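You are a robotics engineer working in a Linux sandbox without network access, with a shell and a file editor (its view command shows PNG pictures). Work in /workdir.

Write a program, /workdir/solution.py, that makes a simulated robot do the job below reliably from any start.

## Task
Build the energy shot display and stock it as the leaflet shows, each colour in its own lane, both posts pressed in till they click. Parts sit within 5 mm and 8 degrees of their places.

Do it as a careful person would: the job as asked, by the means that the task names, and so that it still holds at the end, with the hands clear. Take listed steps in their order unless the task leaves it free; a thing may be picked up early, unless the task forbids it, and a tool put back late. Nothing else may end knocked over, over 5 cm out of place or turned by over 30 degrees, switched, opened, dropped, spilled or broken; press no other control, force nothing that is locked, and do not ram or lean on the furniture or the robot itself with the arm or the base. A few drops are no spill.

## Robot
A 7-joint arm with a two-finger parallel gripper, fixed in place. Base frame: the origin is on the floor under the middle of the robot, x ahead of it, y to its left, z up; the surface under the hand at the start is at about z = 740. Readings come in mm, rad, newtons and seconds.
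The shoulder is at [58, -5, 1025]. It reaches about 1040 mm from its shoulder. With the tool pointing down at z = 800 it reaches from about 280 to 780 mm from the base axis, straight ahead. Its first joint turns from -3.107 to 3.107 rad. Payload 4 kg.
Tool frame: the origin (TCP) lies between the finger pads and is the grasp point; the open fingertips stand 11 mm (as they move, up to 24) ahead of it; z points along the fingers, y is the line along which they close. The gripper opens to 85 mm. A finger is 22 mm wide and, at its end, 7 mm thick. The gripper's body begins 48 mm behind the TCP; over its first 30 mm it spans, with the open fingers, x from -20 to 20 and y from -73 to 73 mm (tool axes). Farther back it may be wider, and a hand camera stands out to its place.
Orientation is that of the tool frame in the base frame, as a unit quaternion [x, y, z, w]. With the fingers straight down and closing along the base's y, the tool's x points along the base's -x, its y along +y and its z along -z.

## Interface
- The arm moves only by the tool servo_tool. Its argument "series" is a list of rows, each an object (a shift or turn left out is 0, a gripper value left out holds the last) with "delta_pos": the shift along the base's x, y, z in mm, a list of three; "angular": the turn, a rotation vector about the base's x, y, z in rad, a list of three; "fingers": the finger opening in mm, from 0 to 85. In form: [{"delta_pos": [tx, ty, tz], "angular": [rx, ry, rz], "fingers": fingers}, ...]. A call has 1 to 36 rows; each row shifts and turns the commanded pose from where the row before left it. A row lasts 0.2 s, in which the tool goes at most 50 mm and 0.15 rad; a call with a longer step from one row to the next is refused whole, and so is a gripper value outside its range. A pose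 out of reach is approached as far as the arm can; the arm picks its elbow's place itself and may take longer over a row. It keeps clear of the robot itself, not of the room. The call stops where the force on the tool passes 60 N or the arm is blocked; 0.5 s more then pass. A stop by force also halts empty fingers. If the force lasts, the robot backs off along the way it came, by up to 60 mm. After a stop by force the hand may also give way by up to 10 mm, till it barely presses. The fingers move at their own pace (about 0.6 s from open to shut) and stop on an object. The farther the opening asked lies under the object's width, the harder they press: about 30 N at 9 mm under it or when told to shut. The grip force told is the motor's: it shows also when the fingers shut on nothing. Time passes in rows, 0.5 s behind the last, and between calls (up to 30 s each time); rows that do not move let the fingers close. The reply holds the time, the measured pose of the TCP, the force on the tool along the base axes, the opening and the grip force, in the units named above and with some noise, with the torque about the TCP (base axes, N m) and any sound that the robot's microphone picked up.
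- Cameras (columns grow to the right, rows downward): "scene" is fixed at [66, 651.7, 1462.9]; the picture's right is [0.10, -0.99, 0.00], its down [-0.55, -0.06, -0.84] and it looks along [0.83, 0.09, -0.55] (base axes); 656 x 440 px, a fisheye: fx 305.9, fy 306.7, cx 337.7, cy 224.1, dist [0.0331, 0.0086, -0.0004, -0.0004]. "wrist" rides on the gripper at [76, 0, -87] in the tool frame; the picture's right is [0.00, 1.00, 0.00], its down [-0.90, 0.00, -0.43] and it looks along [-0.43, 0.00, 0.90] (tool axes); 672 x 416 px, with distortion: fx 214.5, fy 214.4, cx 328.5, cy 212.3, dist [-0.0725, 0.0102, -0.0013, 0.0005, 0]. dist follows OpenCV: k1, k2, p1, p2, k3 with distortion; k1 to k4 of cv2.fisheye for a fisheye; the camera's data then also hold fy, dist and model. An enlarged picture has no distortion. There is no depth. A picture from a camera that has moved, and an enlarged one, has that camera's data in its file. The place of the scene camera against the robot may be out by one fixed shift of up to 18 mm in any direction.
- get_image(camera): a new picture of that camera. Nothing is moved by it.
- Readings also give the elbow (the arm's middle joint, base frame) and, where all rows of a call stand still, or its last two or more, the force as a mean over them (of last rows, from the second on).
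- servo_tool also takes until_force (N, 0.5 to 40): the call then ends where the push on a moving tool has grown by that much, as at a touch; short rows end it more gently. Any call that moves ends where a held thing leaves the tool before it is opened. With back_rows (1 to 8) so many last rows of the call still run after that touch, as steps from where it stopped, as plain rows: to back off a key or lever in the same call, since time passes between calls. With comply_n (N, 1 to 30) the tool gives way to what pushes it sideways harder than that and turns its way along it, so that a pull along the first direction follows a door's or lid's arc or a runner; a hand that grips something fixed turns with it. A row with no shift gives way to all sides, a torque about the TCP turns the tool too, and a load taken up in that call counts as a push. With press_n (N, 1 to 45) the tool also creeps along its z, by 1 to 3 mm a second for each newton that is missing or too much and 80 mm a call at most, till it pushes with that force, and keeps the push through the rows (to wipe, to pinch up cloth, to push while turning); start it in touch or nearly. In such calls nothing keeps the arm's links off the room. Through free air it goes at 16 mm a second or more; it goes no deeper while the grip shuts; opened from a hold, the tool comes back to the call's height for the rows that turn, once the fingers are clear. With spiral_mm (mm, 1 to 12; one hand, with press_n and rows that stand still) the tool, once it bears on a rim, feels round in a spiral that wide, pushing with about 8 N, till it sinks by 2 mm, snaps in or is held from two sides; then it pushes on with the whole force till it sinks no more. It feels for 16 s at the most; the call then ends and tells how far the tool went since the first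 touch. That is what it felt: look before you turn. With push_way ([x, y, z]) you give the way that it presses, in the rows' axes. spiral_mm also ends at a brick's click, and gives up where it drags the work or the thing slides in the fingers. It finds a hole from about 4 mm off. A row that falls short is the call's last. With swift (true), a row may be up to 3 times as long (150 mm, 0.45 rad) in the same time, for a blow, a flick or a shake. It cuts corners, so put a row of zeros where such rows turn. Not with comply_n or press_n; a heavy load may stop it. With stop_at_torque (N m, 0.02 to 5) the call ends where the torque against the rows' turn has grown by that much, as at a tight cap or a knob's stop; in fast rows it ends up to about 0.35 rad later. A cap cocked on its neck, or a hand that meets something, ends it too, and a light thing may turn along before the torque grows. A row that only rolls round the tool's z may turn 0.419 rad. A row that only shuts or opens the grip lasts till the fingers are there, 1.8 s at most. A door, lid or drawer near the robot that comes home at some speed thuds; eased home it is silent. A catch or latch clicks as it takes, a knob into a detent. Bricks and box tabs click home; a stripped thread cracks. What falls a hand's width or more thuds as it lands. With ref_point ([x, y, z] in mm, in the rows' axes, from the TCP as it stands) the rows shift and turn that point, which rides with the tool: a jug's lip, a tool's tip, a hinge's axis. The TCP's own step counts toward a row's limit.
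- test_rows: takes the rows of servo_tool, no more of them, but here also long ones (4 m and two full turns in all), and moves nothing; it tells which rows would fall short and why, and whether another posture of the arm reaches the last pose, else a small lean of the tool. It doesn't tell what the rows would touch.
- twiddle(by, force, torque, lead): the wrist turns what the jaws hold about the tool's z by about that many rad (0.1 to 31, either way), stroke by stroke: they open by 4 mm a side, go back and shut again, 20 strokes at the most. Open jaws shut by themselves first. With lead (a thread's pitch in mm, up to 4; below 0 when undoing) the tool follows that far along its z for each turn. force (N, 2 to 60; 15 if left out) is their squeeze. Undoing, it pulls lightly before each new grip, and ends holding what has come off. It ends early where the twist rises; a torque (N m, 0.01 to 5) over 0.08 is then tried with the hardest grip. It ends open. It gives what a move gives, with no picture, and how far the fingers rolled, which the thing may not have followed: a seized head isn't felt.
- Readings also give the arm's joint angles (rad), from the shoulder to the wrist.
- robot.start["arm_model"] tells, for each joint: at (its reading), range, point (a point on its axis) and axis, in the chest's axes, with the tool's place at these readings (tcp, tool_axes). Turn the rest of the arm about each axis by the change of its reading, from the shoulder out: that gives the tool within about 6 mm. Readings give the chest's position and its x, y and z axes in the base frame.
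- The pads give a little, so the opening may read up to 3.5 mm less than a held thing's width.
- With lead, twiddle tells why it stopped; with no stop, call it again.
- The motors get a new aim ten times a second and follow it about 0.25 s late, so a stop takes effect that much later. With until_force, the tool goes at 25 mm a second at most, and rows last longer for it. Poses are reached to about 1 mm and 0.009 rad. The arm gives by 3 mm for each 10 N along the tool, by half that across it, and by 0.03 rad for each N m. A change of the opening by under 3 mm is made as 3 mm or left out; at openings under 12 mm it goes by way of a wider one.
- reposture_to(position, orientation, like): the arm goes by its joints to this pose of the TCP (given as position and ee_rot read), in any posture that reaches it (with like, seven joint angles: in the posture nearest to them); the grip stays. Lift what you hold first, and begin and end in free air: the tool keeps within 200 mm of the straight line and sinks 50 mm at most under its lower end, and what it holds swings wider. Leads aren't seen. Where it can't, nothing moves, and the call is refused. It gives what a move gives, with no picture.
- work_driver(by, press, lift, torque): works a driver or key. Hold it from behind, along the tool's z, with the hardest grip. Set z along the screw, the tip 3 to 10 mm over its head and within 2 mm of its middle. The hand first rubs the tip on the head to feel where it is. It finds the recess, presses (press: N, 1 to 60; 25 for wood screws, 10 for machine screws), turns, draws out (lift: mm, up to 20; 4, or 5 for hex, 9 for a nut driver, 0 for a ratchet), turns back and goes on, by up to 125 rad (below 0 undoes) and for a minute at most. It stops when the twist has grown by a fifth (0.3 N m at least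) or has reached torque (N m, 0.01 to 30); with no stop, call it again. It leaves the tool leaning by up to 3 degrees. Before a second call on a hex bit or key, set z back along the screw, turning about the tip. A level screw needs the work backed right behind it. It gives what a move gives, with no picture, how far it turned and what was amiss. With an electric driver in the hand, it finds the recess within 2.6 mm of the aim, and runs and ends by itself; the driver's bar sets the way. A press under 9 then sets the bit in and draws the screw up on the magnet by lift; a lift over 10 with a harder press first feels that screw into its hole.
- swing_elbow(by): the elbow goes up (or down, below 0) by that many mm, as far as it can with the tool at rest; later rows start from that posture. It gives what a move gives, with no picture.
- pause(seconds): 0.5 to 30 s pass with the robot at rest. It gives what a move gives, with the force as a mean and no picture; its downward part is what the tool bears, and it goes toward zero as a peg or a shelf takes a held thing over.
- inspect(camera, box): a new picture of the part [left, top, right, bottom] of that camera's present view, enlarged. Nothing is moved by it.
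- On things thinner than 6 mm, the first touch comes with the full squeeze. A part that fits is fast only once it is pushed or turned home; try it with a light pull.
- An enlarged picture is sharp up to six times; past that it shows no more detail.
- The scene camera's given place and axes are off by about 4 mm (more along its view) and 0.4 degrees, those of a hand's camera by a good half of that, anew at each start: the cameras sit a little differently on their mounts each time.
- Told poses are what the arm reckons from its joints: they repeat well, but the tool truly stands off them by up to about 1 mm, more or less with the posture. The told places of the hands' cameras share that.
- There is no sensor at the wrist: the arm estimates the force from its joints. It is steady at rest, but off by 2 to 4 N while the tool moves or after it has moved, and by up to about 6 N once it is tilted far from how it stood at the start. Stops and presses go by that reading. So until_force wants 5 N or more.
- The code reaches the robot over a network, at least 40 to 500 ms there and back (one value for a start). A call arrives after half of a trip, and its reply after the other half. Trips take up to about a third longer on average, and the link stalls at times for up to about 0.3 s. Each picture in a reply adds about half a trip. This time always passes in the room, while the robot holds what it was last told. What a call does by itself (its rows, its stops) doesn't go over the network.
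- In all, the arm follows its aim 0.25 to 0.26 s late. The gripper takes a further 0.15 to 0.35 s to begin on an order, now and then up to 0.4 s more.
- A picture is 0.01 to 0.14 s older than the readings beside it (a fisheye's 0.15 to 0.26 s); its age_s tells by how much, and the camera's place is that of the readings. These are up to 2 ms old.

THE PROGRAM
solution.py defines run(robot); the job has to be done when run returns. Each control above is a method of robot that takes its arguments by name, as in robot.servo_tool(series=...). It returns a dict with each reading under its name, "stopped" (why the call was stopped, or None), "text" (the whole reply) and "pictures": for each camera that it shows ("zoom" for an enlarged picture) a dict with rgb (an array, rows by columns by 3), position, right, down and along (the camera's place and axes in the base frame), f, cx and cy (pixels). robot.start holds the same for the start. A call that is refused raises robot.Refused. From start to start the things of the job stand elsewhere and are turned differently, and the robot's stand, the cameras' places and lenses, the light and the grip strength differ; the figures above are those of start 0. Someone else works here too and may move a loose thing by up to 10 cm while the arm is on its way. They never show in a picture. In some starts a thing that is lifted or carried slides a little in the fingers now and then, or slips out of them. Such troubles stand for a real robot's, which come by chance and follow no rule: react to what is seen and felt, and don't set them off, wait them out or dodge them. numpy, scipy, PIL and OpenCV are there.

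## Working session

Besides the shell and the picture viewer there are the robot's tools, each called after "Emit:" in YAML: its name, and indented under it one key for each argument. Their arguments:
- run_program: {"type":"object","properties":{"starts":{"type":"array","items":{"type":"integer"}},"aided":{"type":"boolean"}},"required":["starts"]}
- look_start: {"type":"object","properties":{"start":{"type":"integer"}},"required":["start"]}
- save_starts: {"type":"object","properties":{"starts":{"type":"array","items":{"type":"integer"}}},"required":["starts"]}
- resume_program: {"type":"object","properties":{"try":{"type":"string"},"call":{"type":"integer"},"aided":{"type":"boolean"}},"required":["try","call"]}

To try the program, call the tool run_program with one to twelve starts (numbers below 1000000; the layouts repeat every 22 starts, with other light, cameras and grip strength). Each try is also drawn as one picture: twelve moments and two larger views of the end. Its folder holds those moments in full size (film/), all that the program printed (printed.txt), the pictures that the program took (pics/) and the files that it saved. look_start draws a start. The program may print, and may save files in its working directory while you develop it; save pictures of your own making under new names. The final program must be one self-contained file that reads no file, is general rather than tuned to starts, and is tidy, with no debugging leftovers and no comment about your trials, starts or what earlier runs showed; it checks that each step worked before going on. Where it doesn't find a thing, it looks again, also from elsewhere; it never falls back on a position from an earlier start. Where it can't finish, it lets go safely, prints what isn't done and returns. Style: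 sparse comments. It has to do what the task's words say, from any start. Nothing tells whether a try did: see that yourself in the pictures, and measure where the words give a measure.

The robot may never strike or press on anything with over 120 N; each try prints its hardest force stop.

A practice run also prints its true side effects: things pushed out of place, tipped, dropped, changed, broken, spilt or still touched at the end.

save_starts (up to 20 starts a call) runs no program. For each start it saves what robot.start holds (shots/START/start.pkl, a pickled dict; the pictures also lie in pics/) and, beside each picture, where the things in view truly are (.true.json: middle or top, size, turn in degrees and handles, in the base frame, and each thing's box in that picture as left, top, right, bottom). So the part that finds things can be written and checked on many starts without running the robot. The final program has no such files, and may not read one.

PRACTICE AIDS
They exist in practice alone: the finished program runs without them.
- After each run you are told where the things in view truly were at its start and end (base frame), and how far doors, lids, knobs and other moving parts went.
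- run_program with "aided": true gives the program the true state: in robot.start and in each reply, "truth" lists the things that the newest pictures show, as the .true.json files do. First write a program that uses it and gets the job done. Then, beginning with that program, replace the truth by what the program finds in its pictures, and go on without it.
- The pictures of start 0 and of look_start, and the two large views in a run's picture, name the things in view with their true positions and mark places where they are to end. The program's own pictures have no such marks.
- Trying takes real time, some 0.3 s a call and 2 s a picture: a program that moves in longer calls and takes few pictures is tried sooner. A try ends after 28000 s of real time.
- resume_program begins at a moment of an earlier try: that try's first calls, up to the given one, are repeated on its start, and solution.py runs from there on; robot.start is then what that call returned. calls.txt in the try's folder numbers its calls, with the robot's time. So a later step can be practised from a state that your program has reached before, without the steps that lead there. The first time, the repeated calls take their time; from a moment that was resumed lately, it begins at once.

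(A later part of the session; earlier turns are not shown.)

```bash
cd /workdir && cat dev/src/a_geometry.py dev/src/c_arm.py
```

```text
"""Builds and stocks the energy shot display in the leaflet's order.

Every part is found with the wrist camera by fitting its known outline to picture edges.
Lengths are in mm, angles in rad, poses are 4x4 matrices. A part's own frame has its
origin in the middle of its underside, x along its length and z up.
"""
from collections import namedtuple
from functools import lru_cache, partial
from itertools import islice, permutations, product

import cv2
import numpy as np
from numpy.linalg import inv, norm
from scipy import ndimage
from scipy.spatial import ConvexHull
from scipy.spatial.transform import Rotation

UP = np.array([0.0, 0.0, 1.0])


# ---------------------------------------------------------------- geometry

def frame(shift=(0, 0, 0), turn=(0, 0, 0)):
    pose = np.eye(4)
    pose[:3, :3] = Rotation.from_rotvec(np.array(turn, float)).as_matrix()
    pose[:3, 3] = shift
    return pose


def flat(x, y, z=0.0, yaw=0.0):
    return frame((x, y, z), (0, 0, yaw))


def raised(pose, height):
    return flat(0, 0, height) @ pose


def backed_off(tool, distance):
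    return tool @ flat(0, 0, -distance)


def turned_about(pose, point, turn):
    return frame(point, turn) @ frame(-np.asarray(point, float)) @ pose


def apply(pose, points):
    return np.asarray(points, float) @ pose[:3, :3].T + pose[:3, 3]


def turn_between(a, b):
    return Rotation.from_matrix(b[:3, :3] @ a[:3, :3].T).as_rotvec()


def heading(vector):
    return np.arctan2(vector[1], vector[0])


def wrap(angle):
    return (angle + np.pi) % (2 * np.pi) - np.pi


def unit(vector):
    return vector / np.maximum(norm(vector, axis=-1, keepdims=True), 1e-9)


def ring(radius, z=0.0, count=48):
    angles = np.arange(count) * 2 * np.pi / count
    return np.c_[radius * np.cos(angles), radius * np.sin(angles), np.full(count, float(z))]


def lattice(middle, half, step, z):
    """Rows (y) by columns (x) of points on a level square."""
    ticks = np.arange(-half, half + step / 2, step)
    x, y = np.meshgrid(middle[0] + ticks, middle[1] + ticks)
    return np.dstack([x, y, np.full(x.shape, float(z))])


class Box:
    def __init__(self, low, high):
        self.low, self.high = np.minimum(low, high) * 1.0, np.maximum(low, high) * 1.0

    def corners(self):
        return np.array(list(product(*zip(self.low, self.high))))

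    def skin(self, step):
        axes = [np.linspace(a, b, int(np.ceil((b - a) / step)) + 1) for a, b in zip(self.low, self.high)]
        points = np.array(list(product(*axes)))
        return points[self.distance(points) > -1e-6]

    def distance(self, points):
        out = np.maximum(self.low - points, points - self.high)
        return norm(np.maximum(out, 0), axis=-1) + np.minimum(out.max(axis=-1), 0)

    def hides(self, eye, points, grow):
        way = points - eye + 1e-9
        a, b = (self.low - grow - eye) / way, (self.high + grow - eye) / way
        enter, leave = np.minimum(a, b).max(axis=1), np.maximum(a, b).min(axis=1)
        return np.maximum(enter, 0) < np.minimum(leave, 1)


class Rod:
    def __init__(self, radius, bottom, top):
        self.radius, self.bottom, self.top = radius, bottom, top

    def skin(self, step):
        levels = np.linspace(self.bottom, self.top, int(np.ceil((self.top - self.bottom) / step)) + 1)
        return np.vstack([ring(self.radius, z, 10) for z in levels])

    def distance(self, points):
        side = norm(points[:, :2], axis=1) - self.radius
        end = np.maximum(self.bottom - points[:, 2], points[:, 2] - self.top)
        return np.hypot(np.maximum(side, 0), np.maximum(end, 0)) + np.minimum(np.maximum(side, end), 0)

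    def hides(self, eye, points, grow):
        way = points - eye + 1e-9
        a, b = (self.bottom - grow - eye[2]) / way[:, 2], (self.top + grow - eye[2]) / way[:, 2]
        enter, leave = np.maximum(np.minimum(a, b), 0), np.minimum(np.maximum(a, b), 1)
        nearest = np.clip(-(way[:, :2] @ eye[:2]) / (way[:, :2] ** 2).sum(axis=1), enter, leave)
        return (enter < leave) & (norm(eye[:2] + way[:, :2] * nearest[:, None], axis=1) < self.radius + grow)


def along_polygon(corners, step):
    """Evenly spread points on a closed polygon, and its direction at each."""
    sides = np.roll(corners, -1, axis=0) - corners
    lengths = norm(sides, axis=1)
    ends = np.cumsum(lengths)
    marks = np.arange(step / 2, ends[-1], step)
    index = np.searchsorted(ends, marks)
    ways = unit(sides[index])
    return corners[index] + ways * (marks - ends[index] + lengths[index])[:, None], ways


class Shape:
    """Convex pieces give the silhouette, solids the bulk, marks the rims of dark openings."""

    def __init__(self, pieces, solids, marks=(), step=1.5):
        self.pieces, self.solids, self.step = pieces, solids, step
        self.marks = [along_polygon(mark, step) for mark in marks]
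        self.corners = np.vstack(pieces)
        self.size = np.ptp(self.corners, axis=0)
        self.middle = UP * self.size[2] / 2
        self.skin = np.vstack([solid.skin(12) for solid in solids])

    def distance(self, points):
        return np.min([solid.distance(points) for solid in self.solids], axis=0)

    def hides(self, eye, points, grow):
        return np.any([solid.hides(eye, points, grow) for solid in self.solids], axis=0)

    def edges(self, eye):
        """Visible edge points, their directions, and whether each belongs to a mark."""
        points, ways = [], []
        for piece in self.pieces:
            along = unit(np.clip(eye, piece.min(axis=0), piece.max(axis=0)) - eye + 1e-6)
            right = unit(np.cross(along, (0.31, 0.95, 0.01)))
            rays = (piece - eye) @ np.array([right, np.cross(along, right), along]).T
            hull = cv2.convexHull(np.float32(1000 * rays[:, :2] / rays[:, 2:]), returnPoints=False)
            spots, directions = along_polygon(piece[hull.ravel()], self.step)
            clear = ~self.hides(eye, eye + 4 * (spots - eye), -0.3)
            points.append(spots[clear])
            ways.append(directions[clear])
        outer = sum(map(len, points))
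        points, ways = points + [m[0] for m in self.marks], ways + [-m[1] for m in self.marks]
        points, ways = np.vstack(points), np.vstack(ways)
        return points, ways, np.arange(len(points)) >= outer


def block(length, width, height, marks=(), step=3.0):
    box = Box((-length / 2, -width / 2, 0), (length / 2, width / 2, height))
    return Shape([box.corners()], [box], marks, step)


def rounded(length, faces, bottom, top, radius):
    half = [(length / 2, bottom)] + [(length / 2 - radius * (1 - np.cos(a)), top - radius * (1 - np.sin(a)))
                                     for a in np.linspace(0, np.pi / 2, 9)]
    return np.array([(side * x, y, z) for x, z in half for side in (-1, 1) for y in faces])


def plate(length, height, radius):
    solids = [Box((-length / 2, -2.5, 0), (length / 2, 2.5, height - radius)),
              Box((radius - length / 2, -2.5, 0), (length / 2 - radius, 2.5, height))]
    return Shape([rounded(length, (-2.5, 2.5), 0, height, radius)], solids, step=1.0)


def open_pads():
    """The pads of the wide open fingers, in the tool's frame."""
    fingers = [box for side in (-1, 1) for box in (Box((-10, side * 48.4, 7), (10, side * 59, -40)),
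                                                   Box((-13, side * 40.5, -22), (13, side * 59, -40)))]
    return Shape([rounded(22, (side * 42.6, side * 49.4), -27, 10.9, 5) for side in (-1, 1)], fingers, step=0.5)


def lathed(profiles, solids):
    return Shape([np.vstack([ring(r, z) for r, z in profile]) for profile in profiles], solids, step=1.0)


def oblong(x, y, length, width, z):
    return np.array([(x + a * length / 2, y + b * width / 2, z) for a, b in ((-1, -1), (1, -1), (1, 1), (-1, 1))])


# ---------------------------------------------------------------- the kit

FOOT_TOP, SEAT_FLOOR, PIN_LENGTH = 28.0, 6.0, 16.0
FLAVOURS = ("orange", "green", "purple")
LANES = (-80.0, 0.0, 80.0)
WELL_ROWS = (-4.0, 42.0, -50.0)
DIVIDER_SLOTS = (-120.0, -40.0, 40.0, 120.0)
PANEL_ROW, DIVIDER_ROW, TAG_ROW, POST_ROW = 77.5, -4.0, -90.0, 88.0
POST_HOLES = (-118.0, 118.0)
PANEL_SEAT = flat(0, PANEL_ROW, SEAT_FLOOR)
DIVIDER_SEATS = [flat(x, DIVIDER_ROW, SEAT_FLOOR, np.pi / 2) for x in DIVIDER_SLOTS]

SLOT_RIMS = ([oblong(0, PANEL_ROW, 191.4, 6.4, FOOT_TOP)]
             + [oblong(x, DIVIDER_ROW, 6.4, 131.4, FOOT_TOP) for x in DIVIDER_SLOTS]
             + [oblong(x, TAG_ROW, 57.4, 6.4, FOOT_TOP) for x in LANES]
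             + [ring(8.7, FOOT_TOP) + (x, POST_ROW, 0) for x in POST_HOLES])
WELL_RIMS = [ring(17.9, FOOT_TOP) + (x, y, 0) for x in LANES for y in WELL_ROWS]

RACK_PARTS = ([("panel", "yellow", flat(0, 125.2, 5))]
              + [("divider", "white", flat(x, 10.2, 5, np.pi / 2)) for x in (75, 25, -25, -75)]
              + [("tag", "green", flat(88, -99.8, 5)), ("tag", "orange", flat(0, -134.8, 5)),
                 ("tag", "purple", flat(-88, -99.8, 5))])
STAND_PARTS = [("post", "grey", flat(x, 0, 5)) for x in (-40, 40)]
RACK_RIMS = [apply(place, oblong(0, 0, {"panel": 192.2, "divider": 132.2, "tag": 58.2}[kind], 6.2, 15))
             for kind, _, place in RACK_PARTS]

# The leaflet's view from above: its rim, its three lanes of bottles and its red bar.
LEAFLET_REST = frame((0, 0, 5), (-0.555, 0, 0))
PLAN_RIM = oblong(136.5, 44.5, 89, 67, -1)[:, [0, 2, 1]]
PLAN_LANES = np.array([[(x + dx, -1, z) for dx in (-3, 0, 3) for z in range(24, 61, 2)] for x in (110, 136, 162)])
PLAN_BAR = flat(*apply(LEAFLET_REST, (137, -1, 77.5)) - 8 * UP)

SHAPES = {
    "foot": block(272, 210, FOOT_TOP, marks=SLOT_RIMS + WELL_RIMS, step=2.5),
    "rack": block(248, 303.5, 20, marks=RACK_RIMS, step=2.5),
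    "stand": block(128, 44, 25),
    "header": block(268, 22, 50, step=1.5),
    "panel": plate(190, 82, 8),
    "divider": plate(130, 56, 16),
    "tag": plate(56, 50, 4),
    "bottle": lathed([[(15.5, 0), (17, 2), (17, 66), (12, 78)], [(13, 79), (13, 94)]],
                     [Rod(17, 2, 66), Rod(14.5, 0, 72), Rod(13, 72, 94)]),
    "post": lathed([[(7, 0), (8, 1), (8, 136)], [(4.5, 136), (4.5, 150), (3, 152)]],
                   [Rod(8, 1, 136), Rod(4.5, 0, 150)]),
    "pads": open_pads(),
    "leaflet": block(424, 2, 302, marks=[PLAN_RIM]),
    "bar": block(90, 2, 8, step=1.5),
}

ROUND = ("bottle", "post")
LONG = ("panel", "divider", "header")
HOLDERS = ("foot", "rack", "stand")


class Thing:
    """A part or holder; it rides with the thing or hand that it is in."""

    def __init__(self, kind, colour, local, holder=None):
        self.kind, self.colour, self.shape = kind, colour, SHAPES[kind]
        self.local, self.holder = local, holder

    def __str__(self):
        return f"{self.colour} {self.kind}"

    @property
    def pose(self):
        return self.local if self.holder is None else self.holder.pose @ self.local

    @pose.setter
    def pose(self, pose):
        self.local = pose if self.holder is None else inv(self.holder.pose) @ pose

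    @property
    def middle(self):
        return apply(self.pose, self.shape.middle)

    @property
    def corners(self):
        return apply(self.pose, self.shape.corners)

    @property
    def skin(self):
        return apply(self.pose, self.shape.skin)

    @property
    def upright(self):
        return self.pose[2, 2] > 0.999

    def hand_to(self, holder):
        pose = self.pose
        self.holder = holder
        self.pose = pose

    def distance(self, points):
        return self.shape.distance(apply(inv(self.pose), points))

    def hides(self, eye, points, grow):
        back = inv(self.pose)
        return self.shape.hides(apply(back, eye), apply(back, points), grow)


# ---------------------------------------------------------------- the hand

def fingertip(gap):
    """How far the fingertips stand ahead of the TCP."""
    return np.interp(gap, (0, 16, 26, 40, 56, 66, 85), (24.2, 24, 23.5, 22, 19.3, 17, 11))


def hand_boxes(gap):
    tip, half = fingertip(gap), gap / 2
    boxes = [Box((-19, -26, -46), (19, 26, -60)), Box((-19, -42, -60), (19, 42, -92)),
             Box((-14, -68, -60), (14, 68, -90)), Box((-36, -36, -92), (36, 36, -330)),
             Box((-52, -17, -80), (-30, 17, -120)), Box((63, -14, -78), (95, 14, -113)),
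             Box((35, -45, -130), (75, 45, -160))]
    for side in (-1, 1):
        boxes += [Box((-11, side * half, tip), (11, side * (half + 7), tip - 38)),
                  Box((-8, side * half, tip - 6), (8, side * (half + 13.5), tip - 42)),
                  Box((-15, side * (half + 2), tip - 41), (15, side * (half + 19), tip - 56)),
                  Box((-14, side * (half + 2), tip - 45), (14, side * (half + 32), tip - 58)),
                  Box((-19, side * 8, tip - 55), (19, side * min(half + 43, 73), -62))]
    return boxes


@lru_cache(maxsize=None)
def hand_skin(*gaps):
    """Points on the hand at these openings, bar the very fingertips, which may touch what lies below."""
    boxes = [Box(box.low, np.minimum(box.high, (99, 99, fingertip(gap) - 5))) for gap in gaps for box in hand_boxes(gap)]
    return np.unique(np.vstack([box.skin(7 - box.low[2] / 30) for box in boxes]), axis=0)


# ---------------------------------------------------------------- the arm

SHOULDER = np.array([60.0, 0.0, 1025.0])
UPPER_ARM, FOREARM, HAND = 421.0, 314.0, 310.0
REACH = 722.0
DOWN = np.diag([1.0, -1.0, -1.0, 1.0])


class Trouble(Exception):
    """Something didn't work, but may when it is tried afresh."""


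class Impasse(Exception):
    """There is no way to go on."""


def upright_tool(point, yaw, lean=0.0):
    """Fingers down, the camera towards yaw; a lean above 0 points them that way too."""
    return flat(*point, yaw) @ DOWN @ frame(turn=(0, lean, 0))


def bearing(point):
    return heading(point[:2] - SHOULDER[:2])


def radius_of(point):
    return norm(point[:2] - SHOULDER[:2])


def around_base(radius, angle, z):
    return np.array([SHOULDER[0] + radius * np.cos(angle), SHOULDER[1] + radius * np.sin(angle), z])


def to_polar(pose):
    """Radius, bearing, height, roll and lean (two values) of the tool, seen from the first joint."""
    point = pose[:3, 3]
    local = flat(0, 0, 0, -bearing(point)) @ pose
    lean = unit(np.cross(-UP, local[:3, 2])) * np.arccos(np.clip(-local[2, 2], -1, 1))
    roll = heading((frame(turn=-lean) @ local)[:, 0])
    return np.array([radius_of(point), bearing(point), point[2], roll, lean[0], lean[1]])


def from_polar(polar):
    radius, angle, z, roll, lean_x, lean_y = polar
    return (flat(*around_base(radius, angle, z), angle) @ frame(turn=(lean_x, lean_y, 0))
            @ flat(0, 0, 0, roll) @ DOWN)


def reach_left(pose):
    """Roughly the mm that the arm has to spare at this pose, with its wrist bent downward."""
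    wrist = pose[:3, 3] - HAND * pose[:3, 2] - SHOULDER
    span = norm(wrist)
    bend = np.arccos(np.clip((span ** 2 + FOREARM ** 2 - UPPER_ARM ** 2) / (2 * span * FOREARM), -1, 1))
    pitch = np.arcsin(wrist[2] / span) - bend
    hand = complex(unit(wrist[:2]) @ pose[:2, 2], pose[2, 2]) * np.exp(-1j * pitch)
    return min(REACH - span, norm(wrist[:2]) - 185, span - 265, 300 * (hand.real + 0.37), -300 * (hand.imag + 0.1))


def leaned_into_reach(pose, spare=-3.0):
    point = pose[:3, 3]
    side = np.array([np.sin(bearing(point)), -np.cos(bearing(point)), 0])
    for lean in sorted(range(-100, 101), key=abs):
        leaned = turned_about(pose, point, side * lean / 100)
        if reach_left(leaned) >= spare:
            return leaned
    return pose


def between(a, b, share):
    return frame((b[:3, 3] - a[:3, 3]) * share) @ turned_about(a, a[:3, 3], turn_between(a, b) * share)


def straight(a, b):
    count = int(max(norm(b[:3, 3] - a[:3, 3]) / 10, norm(turn_between(a, b)) / 0.05)) + 1
    return [between(a, b, share) for share in np.arange(1, count + 1) / count]


def paced(path, speed, spin):
    """One pose for each row along a dense path, easing in and out."""
    costs = [max(norm(b[:3, 3] - a[:3, 3]) / speed, norm(turn_between(a, b)) / spin, 1e-6)
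             for a, b in zip(path, path[1:])]
    marks = np.append(0, np.cumsum(costs))
    easing = 3 if speed > 10 and marks[-1] > 0.3 else 1
    count = int(np.ceil(marks[-1])) + easing - 1
    pace = np.minimum(np.minimum(np.arange(count) + 1, count - np.arange(count)), easing)
    poses = []
    for mark in np.cumsum(pace) / pace.sum() * marks[-1]:
        i = min(np.searchsorted(marks, mark), len(path) - 1)
        poses.append(between(path[i - 1], path[i], (mark - marks[i - 1]) / costs[i - 1]))
    return poses


class Arm:
    def __init__(self, robot):
        self.robot, self.load, self.sounds = robot, None, ""
        self.read(robot.start)
        self.aim = self.pose
        picture = robot.start["pictures"].get("wrist") or robot.get_image(camera="wrist")["pictures"]["wrist"]
        self.lens = Lens(picture)
        self.mount = Mount(inv(self.pose) @ told_pose(picture))

    def read(self, reply):
        self.pose = frame(reply["position"], Rotation.from_quat(reply["ee_rot"]).as_rotvec())
        self.gap, self.squeeze = reply["finger_gap"], reply["finger_force"]
        self.joints, self.elbow = reply["joint angles"], np.array(reply["elbow"])
        self.sounds += reply.get("heard") or ""

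    @property
    def wrist(self):
        return apply(self.pose, -HAND * UP)

    @property
    def gripping(self):
        return self.gap > 2 and self.squeeze > 5

    def servo(self, rows, **options):
        reply = self.robot.servo_tool(series=rows, **options)
        self.read(reply)
        if reply["stopped"] or "press_n" in options:
            self.aim = self.pose
        elif not rows[-1] and norm(reply["force"]) < 4:
            self.aim = between(self.aim, self.pose, 0.4)
        if self.load and (not self.gripping or "left the tool" in (reply["stopped"] or "")):
            self.aim = self.pose
            self.unload(None)
            raise Trouble("it slipped out of the fingers")
        return reply["stopped"]

    def follow(self, path, speed=42.0, spin=0.125, gap=None, rest=2, **options):
        """Runs along the path; gives the reason if it was stopped."""
        poses = [self.aim] + paced([self.aim] + path, speed, spin)
        rows = [{"delta_pos": (b[:3, 3] - a[:3, 3]).tolist(), "angular": turn_between(a, b).tolist()}
                for a, b in zip(poses, poses[1:])] + [{}] * rest
        if gap is not None:
            rows[0]["fingers"] = float(gap)
        self.aim = poses[-1]
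        for first in range(0, len(rows), 36):
            stopped = self.servo(rows[first:first + 36], **options)
            if stopped:
                return stopped
        return None

    def arrive(self, path, **options):
        stopped = self.follow(path, **options)
        for _ in range(2):
            if norm(self.pose[:3, 3] - path[-1][:3, 3]) < 4 and norm(turn_between(self.pose, path[-1])) < 0.04:
                return
            if stopped:
                break
            self.aim = self.pose
            stopped = self.follow(straight(self.pose, path[-1]), speed=10, until_force=15)
        self.aim = self.pose
        raise Trouble("the hand met something" if stopped else "the arm doesn't get there")

    def way_to(self, goal):
        return [leaned_into_reach(pose) for pose in straight(self.aim, goal)]

    def move(self, goal, **options):
        self.arrive(self.way_to(goal), **options)

    def arc(self, goal, height):
        """Poses at that height that lead round the base from above the tool to above the goal."""
        a, b = to_polar(self.aim), to_polar(goal)
        a[2], b[2], a[3] = height, height, self.joints[6] + wrap(a[3] - self.joints[6])
        if abs(a[3] + wrap(b[3] - a[3])) < 3.3:
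            b[3] = a[3] + wrap(b[3] - a[3])
        poses = []
        for share in np.linspace(0, 1, 41):
            polar = a + share * (b - a)
            way = abs(b[1] - a[1]) * polar[0]
            polar[0] = min(polar[0], max(540, a[0] - share * way, b[0] - (1 - share) * way))
            poses.append(from_polar(polar))
        return poses

    def keep_elbow_up(self):
        if abs(np.sin(bearing(self.elbow) - bearing(self.wrist))) * radius_of(self.elbow) > 130:
            self.read(self.robot.swing_elbow(by=300))

    def mend_posture(self):
        """Undoes twists in which the arm would run out of turn."""
        self.keep_elbow_up()
        angle = bearing(self.wrist)
        if abs(self.joints[0] - angle) > 1.3 or np.abs(self.joints[2:5:2]).max() > 1.7:
            goal = upright_tool(around_base(400, angle, 1130), angle)
            self.follow([leaned_into_reach(pose) for pose in self.arc(goal, goal[2, 3])], speed=25)
            self.read(self.robot.reposture_to(position=goal[:3, 3].tolist(), like=[angle, 0.3, 0, 1.4, 0, 1.4, 0],
                                              orientation=Rotation.from_matrix(goal[:3, :3]).as_quat().tolist()))
            self.aim = self.pose

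    def grip(self, gap):
        self.servo([{"fingers": float(gap)}, {}, {}])

    def unload(self, holder):
        self.load.hand_to(holder)
        self.load = None

    def look(self, points=None, zoom=6.0):
        """A wrist picture; with points, enlarged as far as they stay in it."""
        reply = None
        if points is not None:
            camera = self.pose @ self.mount.told @ self.mount.error
            pixels = np.clip(self.lens.project(apply(inv(camera), points)), 0, self.lens.size)
            half = self.lens.size / 2 * max(1 / zoom, *((np.ptp(pixels, axis=0) + 12) / self.lens.size))
            if half[0] < 0.4 * self.lens.size[0]:
                middle = np.clip((pixels.min(axis=0) + pixels.max(axis=0)) / 2, half, self.lens.size - half)
                box = [int(round(v)) for v in (*(middle - half), *(middle + half))]
                reply = self.robot.inspect(camera="wrist", box=box)["pictures"]["zoom"]
        picture = reply or self.robot.get_image(camera="wrist")["pictures"]["wrist"]
        view = View(picture, self.mount, self.gap)
        self.pose, self.aim = view.tool, between(self.aim, view.tool, 0.4)
        return view
```

```bash
cd /workdir && cat dev/src/b_vision.py dev/src/bb_fallen.py
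```

```text
# ---------------------------------------------------------------- pictures

# hue and its leeway in degrees, least saturation
COLOURS = {"red": (357, 16, 0.33), "orange": (21, 11, 0.45), "yellow": (44, 11, 0.58),
           "green": (128, 36, 0.24), "purple": (266, 30, 0.22), "wood": (35, 13, 0.26)}
# how likely it is that the background is lighter, and darker
SHADES = {"black": (1.0, 0.1), "white": (0.5, 1.0)}
FOOT_TINT = np.array([0.96, 1.0, 1.04])


def likeness(rgb, colour, valid):
    """For each pixel, 0 to 1: how much it looks like that colour. White is paler than the table, grey bluer."""
    if colour == "white":
        return np.clip(5 * rgb.min(axis=2) / np.percentile(rgb.min(axis=2)[valid], 70) - 5.4, 0, 1)
    if colour == "grey":
        return np.clip((rgb[..., 2] / rgb[..., :2].mean(axis=2) - 0.92) / 0.06, 0, 1)
    hue, saturation, value = cv2.split(cv2.cvtColor(rgb, cv2.COLOR_RGB2HSV))
    middle, leeway, least = COLOURS[colour]
    off = np.abs((hue - middle + 180) % 360 - 180)
    return np.prod(np.clip([2.5 - 2 * off / leeway, 0.5 + (saturation - least) / 0.14, 20 * value - 1], 0, 1), axis=0)


class Lens:
    def __init__(self, picture):
        self.focal = np.array([picture["f"], picture.get("fy", picture["f"])], float)
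        self.centre = np.array([picture["cx"], picture["cy"]], float)
        self.model = picture.get("model")
        self.dist = np.array(picture.get("dist", np.zeros(5)), float)
        self.size = np.array(picture["rgb"].shape[1::-1])

    def project(self, rays):
        plane = rays[..., :2] / np.maximum(rays[..., 2:], 1e-3)
        square = (plane ** 2).sum(axis=-1, keepdims=True)
        if self.model == "fisheye":
            radius = np.sqrt(square) + 1e-9
            angle = np.arctan(radius)
            plane = plane * angle / radius * np.polyval([*self.dist[3::-1], 1], angle ** 2)
        elif self.dist.any():
            k1, k2, p1, p2, k3 = self.dist
            square, skew = np.minimum(square, 9), np.array([p2, p1])
            plane = plane * (np.polyval([k3, k2, k1, 1], square) + 2 * (plane @ skew)[..., None].clip(-0.1, 0.1))
            plane = plane + square * skew
        return np.clip(plane * self.focal + self.centre, -2e4, 2e4)

    def contains(self, pixels, border=2):
        return ((pixels >= border) & (pixels <= self.size - 1 - border)).all(axis=-1)


def told_pose(picture):
    pose = np.eye(4)
    axes = np.array([picture["right"], picture["down"], picture["along"]], float).T
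    pose[:3, :3] = Rotation.from_matrix(axes).as_matrix()
    pose[:3, 3] = picture["position"]
    return pose


def sample(image, pixels):
    spots = np.float32(pixels).reshape(-1, 2)
    padded = np.zeros((-(-len(spots) // 1024) * 1024 or 1024, 2), np.float32)
    padded[:len(spots)] = spots
    values = cv2.remap(image, padded.reshape(-1, 1024, 2), None, cv2.INTER_LINEAR)
    return values.reshape(len(padded), -1)[:len(spots)].reshape(pixels.shape[:-1] + image.shape[2:])


class Mount:
    """Where a camera is said to sit on the tool, by how much that is out, and its colour cast."""

    def __init__(self, told):
        self.told, self.error, self.cast = told, np.eye(4), np.ones(3, np.float32)


class View:
    def __init__(self, picture, mount=None, gap=None):
        self.lens, self.told = Lens(picture), told_pose(picture)
        self.mount, self.gap = mount or Mount(np.eye(4)), gap
        self.rgb = np.float32(picture["rgb"])
        self.tool = self.told @ inv(self.mount.told)
        self.free = np.ones(self.rgb.shape[:2], np.float32)
        self.layers = {}
        if gap is not None:
            for box in hand_boxes(gap):
                if box.high[2] > -70:
                    self.paint(self.free, apply(self.tool, Box(box.low - 1, box.high + 1).corners()), 0)

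    @property
    def pose(self):
        return self.told @ self.mount.error

    @property
    def eye(self):
        return self.pose[:3, 3]

    def project(self, points):
        return self.lens.project(apply(inv(self.pose), points))

    def paint(self, image, corners, value):
        rays = apply(inv(self.pose), corners)
        if rays[:, 2].max() < 5:
            return
        rays /= np.maximum(rays[:, 2:], 1)
        rays[:, 2] = 1
        hull = rays[cv2.convexHull(np.float32(rays[:, :2]), returnPoints=False).ravel()]
        dense = np.linspace(hull, np.roll(hull, -1, axis=0), 12, axis=1).reshape(-1, 3)
        cv2.fillPoly(image, [np.int32(np.round(self.lens.project(dense)))], value)

    def unhidden(self, points, others, grow=2.0):
        clear = sample(self.free, self.project(points)) > 0.99
        for other in others:
            clear &= ~other.hides(self.eye, points, grow)
        return clear

    def likeness(self, colour):
        if colour not in self.layers:
            smooth = (cv2.GaussianBlur(self.rgb, (0, 0), 0.9) + 0.1) / (255 * self.mount.cast)
            self.layers[colour] = np.float32(likeness(smooth, colour, self.free > 0))
        return self.layers[colour]


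# ---------------------------------------------------------------- fitting outlines to edges

class Edges:
    """The picture edges that lie within a range (mm) of a thing's expected edges."""

    def __init__(self, view, thing, others, span):
        self.view, self.thing, pose = view, thing, thing.pose
        points, ways, marked = thing.shape.edges(apply(inv(pose), view.eye))
        world = apply(pose, points)
        pixels = view.project(world)
        scale = view.lens.focal[0] / np.maximum(apply(inv(view.pose), world)[:, 2], 30)
        keep = view.lens.contains(pixels, 5) & view.unhidden(world, others)
        points, ways, marked, pixels, scale = (a[keep] for a in (points, ways, marked, pixels, scale))
        along = unit(view.project(apply(pose, points + 0.2 * ways)) - pixels)
        self.points, self.normals, self.scale = points, along[:, ::-1] * (1, -1), scale
        self.offsets, self.trust = np.zeros(len(points)), np.zeros(len(points))
        # Points along one straight edge share their errors, so together they count as a few.
        sectors = np.int32(np.round(heading(along.T) * 8 / np.pi)) % 16
        self.shares = 1 / (1 + np.bincount(sectors, minlength=16)[sectors] / 12)
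        if len(points):
            shift, self.trust = self.search(thing.colour, pixels, along, marked, np.clip(span * scale, 1.5, 60))
            self.offsets = (pixels * self.normals).sum(axis=1) + shift

    def search(self, colour, pixels, along, marked, spans):
        half = np.ceil(spans.max()) + 4
        steps = np.arange(-half, half + 0.1, 0.5)
        spots = (pixels[:, None, None] + steps[:, None, None] * self.normals[:, None, None]
                 + np.arange(-1.5, 2)[:, None] * along[:, None, None])
        profile = sample(self.view.rgb, spots).mean(axis=2)
        slope = 2 * ndimage.gaussian_filter1d(profile, 1.8, axis=1, order=1, mode="nearest")
        outward = slope.sum(axis=2) / np.sqrt(3)
        strength = np.sqrt(outward ** 2 + 3 * np.maximum((slope ** 2).sum(axis=2) - outward ** 2, 0))
        fitting = self.plausibility(colour, spots, outward, marked)
        fitting *= ndimage.minimum_filter1d(sample(self.view.free, spots).min(axis=2), 7, axis=1) > 0.99
        peak = (strength >= np.roll(strength, 1, 1)) & (strength > np.roll(strength, -1, 1))
        near = np.abs(steps) / spans[:, None]
        score = np.sqrt(strength) * fitting * peak * (near <= 1) * (1 - 0.5 * near ** 2)
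        rows, best = np.arange(len(score)), score.argmax(axis=1).clip(1, len(steps) - 2)
        before, top, after = (strength[rows, best + k] for k in (-1, 0, 1))
        fine = np.clip(0.25 * (after - before) / np.maximum(2 * top - before - after, 1e-6), -0.25, 0.25)
        grain = max(np.percentile(strength, 25), 0.3)
        trust = np.clip((top - 1.5 * min(grain, 1.5)) / 3, 0, 1) * (score[rows, best] > 0)
        return steps[best] + fine, trust * np.minimum(2 * fitting[rows, best], 1)

    def plausibility(self, colour, spots, outward, marked):
        if colour in SHADES:
            outline = np.where(outward > 0, *SHADES[colour])
        else:
            like = sample(self.view.likeness(colour), spots).mean(axis=2)
            outline = np.clip(np.roll(like, 5, 1) - np.roll(like, -5, 1), 0.15, 1)
            if colour == "grey":
                outline[outline.max(axis=1) < 0.4] = 1
        return np.where(marked[:, None], outward > 0, outline)

    def misses(self, pose):
        return (self.view.project(apply(pose, self.points)) * self.normals).sum(axis=1) - self.offsets


def solve(misses, weights, soft, values, leeway, rounds=4):
    """Robust least squares with a prior about zero; gives the values and their spread."""
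    for _ in range(rounds):
        now = misses(values)
        slopes = np.array([(misses(values + 1e-3 * step) - now) / 1e-3 if step.any() else 0 * now
                           for step in np.diag(leeway)])
        weighted = slopes * weights / (1 + (now / soft) ** 2) ** 2
        normal = weighted @ slopes.T + np.eye(len(values))
        values = values - leeway * np.linalg.solve(normal, weighted @ now + values / np.maximum(leeway, 1e-12))
    return values, leeway * np.sqrt(np.diag(inv(normal)))


class Fit:
    """A thing's pose as the views show it; leeway is the doubt beforehand, in the pivot's axes.

    The parts in the rack or the stand count as its own outline.
    """

    def __init__(self, views, thing, others, leeway, spans, guess=None, pivot=None):
        guess = thing.pose if guess is None else guess
        pivot = frame(apply(guess, thing.shape.middle)) if pivot is None else pivot
        trial = Thing(thing.kind, thing.colour, guess)
        riders = [Thing(t.kind, t.colour, t.local, trial) for t in others if t.holder is thing]
        scene = [trial] + riders + [t for t in others if thing not in (t, t.holder)]
        members = [(trial, np.eye(4))] + [(rider, rider.local) for rider in riders if thing.kind != "foot"]
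        values = np.zeros(7)

        def posed(v):
            return pivot @ frame(v[:3], v[3:6]) @ inv(pivot) @ guess

        def misses(v):
            pose = posed(v)
            return np.concatenate([edges.misses(pose @ local) for edges, local in found]) + v[6]

        for span in spans:
            trial.pose = posed(values)
            found = [(Edges(view, member, [t for t in scene if t is not member], span), local)
                     for view in views for member, local in members]
            trust, shares, scale = np.hstack([(edges.trust, edges.shares, edges.scale) for edges, _ in found])
            # The seventh value lets blur widen or narrow the outline as a whole.
            values, self.spread = solve(misses, trust * shares, np.maximum(0.6 * span * scale, 1), values,
                                        np.array([*leeway, 0.4]))
        self.pose, self.change, self.found = posed(values), values[:6], found
        close = (np.abs(misses(values)) < np.maximum(0.8, 0.2 * (1 + span) * scale)) * np.minimum(2 * trust, 1)
        self.count = len(trust)
        self.support = float(close @ shares / max(shares.sum(), 1))


def calibrate(mount, foot, foot_views, pad_views):
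    """Sets the camera's mount and the foot so that all views agree and the pads are in their place."""
    guess, values = foot.pose, np.zeros(13)
    leeway = np.array([*on_table(8, 0.05, 10), 2.5, 2.5, 3.5, 0.005, 0.005, 0.005, 0.4])

    def misses(v):
        mount.error, foot.pose = frame(v[6:9], v[9:12]), guess @ frame(v[:3], v[3:6])
        return np.concatenate([edges.misses(edges.thing.pose) for edges in found]) + v[12]

    for span in (7, 5, 3.5, 3, 2, 1.2, 0.8):
        seen = [(view, foot) for view in foot_views]
        seen += [(view, Thing("pads", "black", view.tool)) for view in pad_views if span <= 3]
        found = [Edges(view, thing, [], span) for view, thing in seen]
        trust = np.concatenate([edges.trust * (0.03 if edges.thing is foot else 0.1) for edges in found])
        scale = np.concatenate([edges.scale for edges in found])
        values, _ = solve(misses, trust, np.maximum(0.6 * span * scale, 1), values, leeway)
        close = np.abs(misses(values)) < 1
    return np.average(close, weights=trust + 0.01)


def colour_cast(views, foot):
    spots = apply(foot.pose, list(product(range(-100, 101, 5), (-100, -77, 67, 95), [FOOT_TOP])))
    colours = np.vstack([sample(view.rgb, view.project(spots))[view.unhidden(spots, [])] for view in views]) + 1
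    return np.float32(np.median(colours / colours.mean(axis=1, keepdims=True), axis=0) / FOOT_TINT)


def on_table(shift, yaw, height=0.0):
    return shift, shift, height, 0, 0, yaw


# ---------------------------------------------------------------- searching

def edge_field(image, valid):
    """At each cell, the doubled angle of the edge there as a vector of length 0 to 1."""
    shade = np.log(cv2.GaussianBlur(image, (0, 0), 0.6) + 12)
    shade += 2 * (shade - shade.mean(axis=2, keepdims=True))
    slope = cv2.Sobel(shade, -1, 1, 0) + 1j * cv2.Sobel(shade, -1, 0, 1)
    field = (slope ** 2).sum(axis=2) * cv2.erode(valid, np.ones((5, 5)))
    field /= cv2.dilate(np.abs(field), np.ones((3, 3))) + 0.15
    return np.dstack([field.real, field.imag])


def plan_view(views, colour, rim_level, body_level):
    """The edges at one level and the colour at another, averaged over the views."""
    total, seen = 0, 0
    for view in views:
        pixels = view.project(rim_level)
        valid = np.float32(sample(view.free, pixels) > 0.99)
        like = sample(view.likeness(colour), view.project(body_level)) if colour in COLOURS else 0
        total, seen = total + np.dstack([edge_field(sample(view.rgb, pixels), valid), like * valid]), seen + valid
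    total /= np.maximum(seen, min(len(views), 1.5))[..., None]
    total[..., 2] **= 2
    return np.float32(total)


def matches(views, thing, level, middle, half, others, room=2.0, step=3.0):
    """Scores and poses, best first, for a thing that stands on that level somewhere about the middle."""
    rim, ways, _ = thing.shape.edges(2000 * UP)
    cells = int(norm(rim[:, :2], axis=1).max() / step) + 7
    ground, body = (lattice(middle, half + cells * step, step, level + z)
                    for z in (np.median(rim[:, 2]), 0.7 * thing.shape.size[2]))
    image = plan_view(views, thing.colour, ground, body)
    places = body[cells:-cells, cells:-cells].reshape(-1, 3)
    best, turns = np.zeros(len(places)), np.zeros(len(places))
    for yaw in [0] if thing.kind in ROUND else np.arange(0, np.pi * (2 if thing.shape.marks else 1), 2 / cells):
        spots = np.int32(np.round(apply(flat(0, 0, 0, yaw), rim)[:, :2] / step)) + cells
        normals = -(np.exp(1j * yaw) * (ways[:, 0] + 1j * ways[:, 1])) ** 2 / len(rim)
        pattern, inside = np.zeros((2 * cells + 1,) * 2, complex), np.zeros((2 * cells + 1,) * 2)
        np.add.at(pattern, (spots[:, 1], spots[:, 0]), normals)
        cv2.fillConvexPoly(inside, cv2.convexHull(spots), 1)
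        around = cv2.dilate(inside, np.ones((11, 11))) - inside
        layers = [pattern.real, pattern.imag, 0.6 * inside / inside.sum() - 0.4 * around / around.sum()]
        score = cv2.matchTemplate(image, np.float32(np.dstack(layers)), cv2.TM_CCORR).ravel()
        turns[score > best], best = yaw, np.maximum(score, best)
    if thing.colour in COLOURS and thing.colour != "wood":
        best *= cv2.dilate(image[cells:-cells, cells:-cells, 2], np.ones((9, 9))).ravel() > 0.1
    for other in others:
        best[other.distance(places) < room] = 0
    while best.max() > 0.1:
        i = best.argmax()
        yield best[i], flat(*places[i, :2], level, turns[i])
        best[norm(places - places[i], axis=1) < 28] = 0


def either_way(thing, pose):
    """The pose and, for a holder, its half turns about its outline and about its openings."""
    return [pose] + [pose @ flat(0, y, 0, np.pi) for y in (0, 2 * DIVIDER_ROW) if thing.shape.marks]


def find(views, thing, level, middle, half, others, count=1, least=0.38):
    """Fits for up to so many such things that stand on that level, none of them inside another thing."""
    fits, found = [], []
    taken = [other for other in others if thing not in (other, other.holder)]
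    for score, match in islice(matches(views, thing, level, middle, half, taken), count + 3):
        for guess in either_way(thing, match):
            fits.append(Fit(views, thing, others, on_table(6, 0.06), (6, 4, 2.5, 2), guess))
            fits[-1].score = (fits[-1].support + score) / 2
    for fit in sorted(fits, key=lambda fit: -fit.score):
        twin = Thing(thing.kind, thing.colour, fit.pose)
        if len(found) < count and fit.score > least and all(t.distance(twin.middle[None]) > 2 for t in taken):
            found.append(fit)
            taken.append(twin)
    return found


# ---------------------------------------------------------------- searching for fallen parts

# The ways in which a part may come to rest, and how loosely each fixes its pose.
FALLS = {"upright": (5, 5, 1, 0.02, 0.02, 0.1), "flat": on_table(5, 0.1), "aslant": (5, 5, 5, 0.1, 0.1, 0.1)}
# Spots on a part's +y face that are printed white.
WHITE_PRINT = {"tag": list(product(range(-20, 21, 5), [2.5], (29, 43))),
               "header": list(product(range(38, 86, 2), [11], (18, 32)))}


def unexplained(view, colour, others):
    """The edges and the colour in a view that the known things don't account for."""
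    valid = view.free.copy()
    for other in others:
        points = apply(other.pose, other.shape.edges(apply(inv(other.pose), view.eye))[0])
        pixels = view.project(points)[view.unhidden(points, [t for t in others if t is not other], 0)]
        valid[tuple(np.int32(np.round(pixels[:, ::-1])).T)] = 0
        if other.colour == colour or other.kind == "leaflet":
            view.paint(valid, other.corners, 0)
    like = cv2.morphologyEx(view.likeness(colour), cv2.MORPH_TOPHAT, np.ones((21 if colour == "grey" else 101,) * 2))
    return np.float32(np.dstack([edge_field(view.rgb, valid), like * cv2.erode(valid, np.ones((3, 3)))]))


def card_scores(view, image, thing, middles, turns):
    """How well the part's outline, taken as a flat card, lies on the image in each of many poses."""
    rim, ways, _ = thing.shape.edges(thing.shape.middle - (0, 2000, 0))
    chosen = np.linspace(0, len(rim), 28, endpoint=False).astype(int)
    rim, ways = (rim[chosen] - thing.shape.middle)[:, ::2], ways[chosen][:, ::2]
    middles = apply(inv(view.pose), middles)
    axes = turns.transpose(0, 2, 1)[:, ::2] @ view.pose[:3, :3]
    if thing.kind in ROUND:
        axes[:, 0] = unit(np.cross(axes[:, 1], middles))
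    pixels, onward = (view.lens.project(np.float32(middles[:, None] + points @ axes)) for points in (rim, rim + ways))
    along = (onward - pixels) @ (1, 1j) * middles[:, 2:] / view.lens.focal[0]
    edges = sample(image, pixels)[..., :2] @ (1, -1j)
    inside = sample(image, pixels + 0.15 * (pixels.mean(axis=1, keepdims=True) - pixels))[..., 2]
    return (0.5 * inside - (edges * along ** 2).real / np.maximum(np.abs(along) ** 2, 0.3)).mean(axis=1)


def squared(thing, pose):
    """The pose with a round part's x laid level, and an axis that is nearly plumb made quite so."""
    if thing.kind in ROUND:
        pose = pose @ flat(0, 0, 0, np.arctan2(-pose[2, 0], pose[2, 1]))
    axis = pose[:3, np.abs(pose[2, :3]).argmax()]
    turn = np.cross(axis, UP) * np.sign(axis[2])
    return turned_about(pose, apply(pose, thing.shape.middle), turn * (norm(turn) < 0.05))


def misprint(view, thing, pose):
    """What speaks against this way up: colour where the print is white, or holes in the header's top."""
    if thing.kind not in WHITE_PRINT:
        return 0
    if thing.kind == "header" and abs(pose[2, 2]) > 0.9:
        spots = [[(share * x, 0, thing.shape.size[2]) for x in POST_HOLES] for share in (1, 0.9)]
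        holes, beside = sample(view.rgb, view.project(apply(pose, spots))).sum(axis=2) + 1
        return 2 * max(1 - (holes / beside).max(), 0) * (pose[2, 2] > 0)
    face = pose @ flat(0, 0, 0, np.pi * (apply(inv(pose), view.eye)[1] < 0))
    return sample(view.likeness(thing.colour), view.project(apply(face, WHITE_PRINT[thing.kind]))).mean()


def any_way_up(views, thing, others, pose, leeway, spans):
    """The best fit of the part near this pose, whichever of its edges is the top."""
    turns = np.arange(0, 4, 1 if thing.kind == "tag" else 2) * np.pi / 2
    fits = [Fit(views, thing, others, leeway, spans, pose @ turned_about(np.eye(4), thing.shape.middle, (0, turn, 0)))
            for turn in turns]
    best = max(fits, key=lambda fit: fit.support + 0.08 * fit.pose[2, 2]
               - 0.5 * np.mean([misprint(view, thing, fit.pose) for view in views]))
    best.pose, best.leeway = squared(thing, best.pose), leeway
    return best


def random_rests(random, way, thing, middle, half, ground, count=40000):
    """Middles and turns of the part at rest on what lies below, or sunk in a slot."""
    tilts = np.tile((0, 0 if way == "upright" else np.pi / 2), (count, 1))
    if way == "aslant":
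        tilts += random.normal(size=(count, 2)) * random.choice((0.03, 0.25, 0.7), (count, 2))
    turns = Rotation.from_euler("ZYX", np.c_[random.uniform(0, 2 * np.pi, count), tilts]).as_matrix()
    middles = (middle + random.uniform(-half, half, (count, 3))) * (1, 1, 0)
    ends = Box(-thing.shape.size / 2, thing.shape.size / 2).corners()
    body = middles[:, None] + np.vstack([ends, 0.4 * ends]) @ turns.transpose(0, 2, 1)
    lifts = np.sort(ground(body) - body[..., 2], axis=1)
    middles[:, 2] = lifts[np.arange(count), random.choice((-1, -1, -2, -4), count)]
    if way == "upright":
        middles[:, 2] = np.maximum(middles[:, 2] - random.choice((0, 0, 15, 22), count), middles[:, 2].min())
    return middles, turns


def fittest(random, score_at, thing, middles, turns, free):
    """Scores and poses, best first, after rounds of trial from coarse to fine."""
    shift = np.array([1, 1, free])
    swing = np.maximum(np.abs(turns[0, 2]), free) / np.maximum(norm(thing.shape.size * (1 - np.eye(3)), axis=1) / 3, 20)
    for blur in np.geomspace(5, 1, 12):
        scores = score_at(blur, middles, turns)
        # The best pose in each small cell lives on, so that several places stay in the running.
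        order = np.argsort(-scores)
        best = order[np.sort(np.unique(middles[order] // (6 + 4 * blur), axis=0, return_index=True)[1])[:60]]
        kept = scores[best], middles[best], turns[best]
        shifts, swings = random.normal(size=(2, 80, len(best), 3)) * blur * np.linspace(0, 1.5, 80)[:, None, None]
        middles = (kept[1] + shift * shifts).reshape(-1, 3)
        turns = np.tile(kept[2], (80, 1, 1)) @ Rotation.from_rotvec((swing * swings).reshape(-1, 3)).as_matrix()
    return [(score, frame(place, Rotation.from_matrix(turn).as_rotvec()) @ frame(-thing.shape.middle))
            for score, place, turn in zip(*kept)]


def find_fallen(views, thing, middle, half, others, ground):
    """Fits for a part that may lie any way; ground gives the height of what lies under points."""
    def score_at(blur, middles, turns):
        weights = np.float32([blur, blur, blur ** 0.5])
        return np.mean([card_scores(view, cv2.GaussianBlur(image, (0, 0), blur) * weights, thing, middles, turns)
                        for view, image in zip(views, images)], axis=0)

    others = [other for other in others if other is not thing]
    images = [unexplained(view, thing.colour, others) for view in views]
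    random, fits = np.random.default_rng(0), []
    for way, leeway in FALLS.items():
        rests, places = random_rests(random, way, thing, middle, half, ground), []
        for score, pose in fittest(random, score_at, thing, *rests, way == "aslant"):
            place = apply(pose, thing.shape.middle)
            fresh = len(places) < 4 and sum(norm(place - other) < 45 for other in places) < 2
            if fresh and all(other.distance(place[None]) > 0 for other in others):
                places.append(place)
                fits.append(any_way_up(views, thing, others, pose, leeway, (8, 5, 3, 2)))
                fits[-1].score = (fits[-1].support + score) / 2 - 0.06 * (way == "aslant")
    return sorted(fits, key=lambda fit: -fit.score)
```

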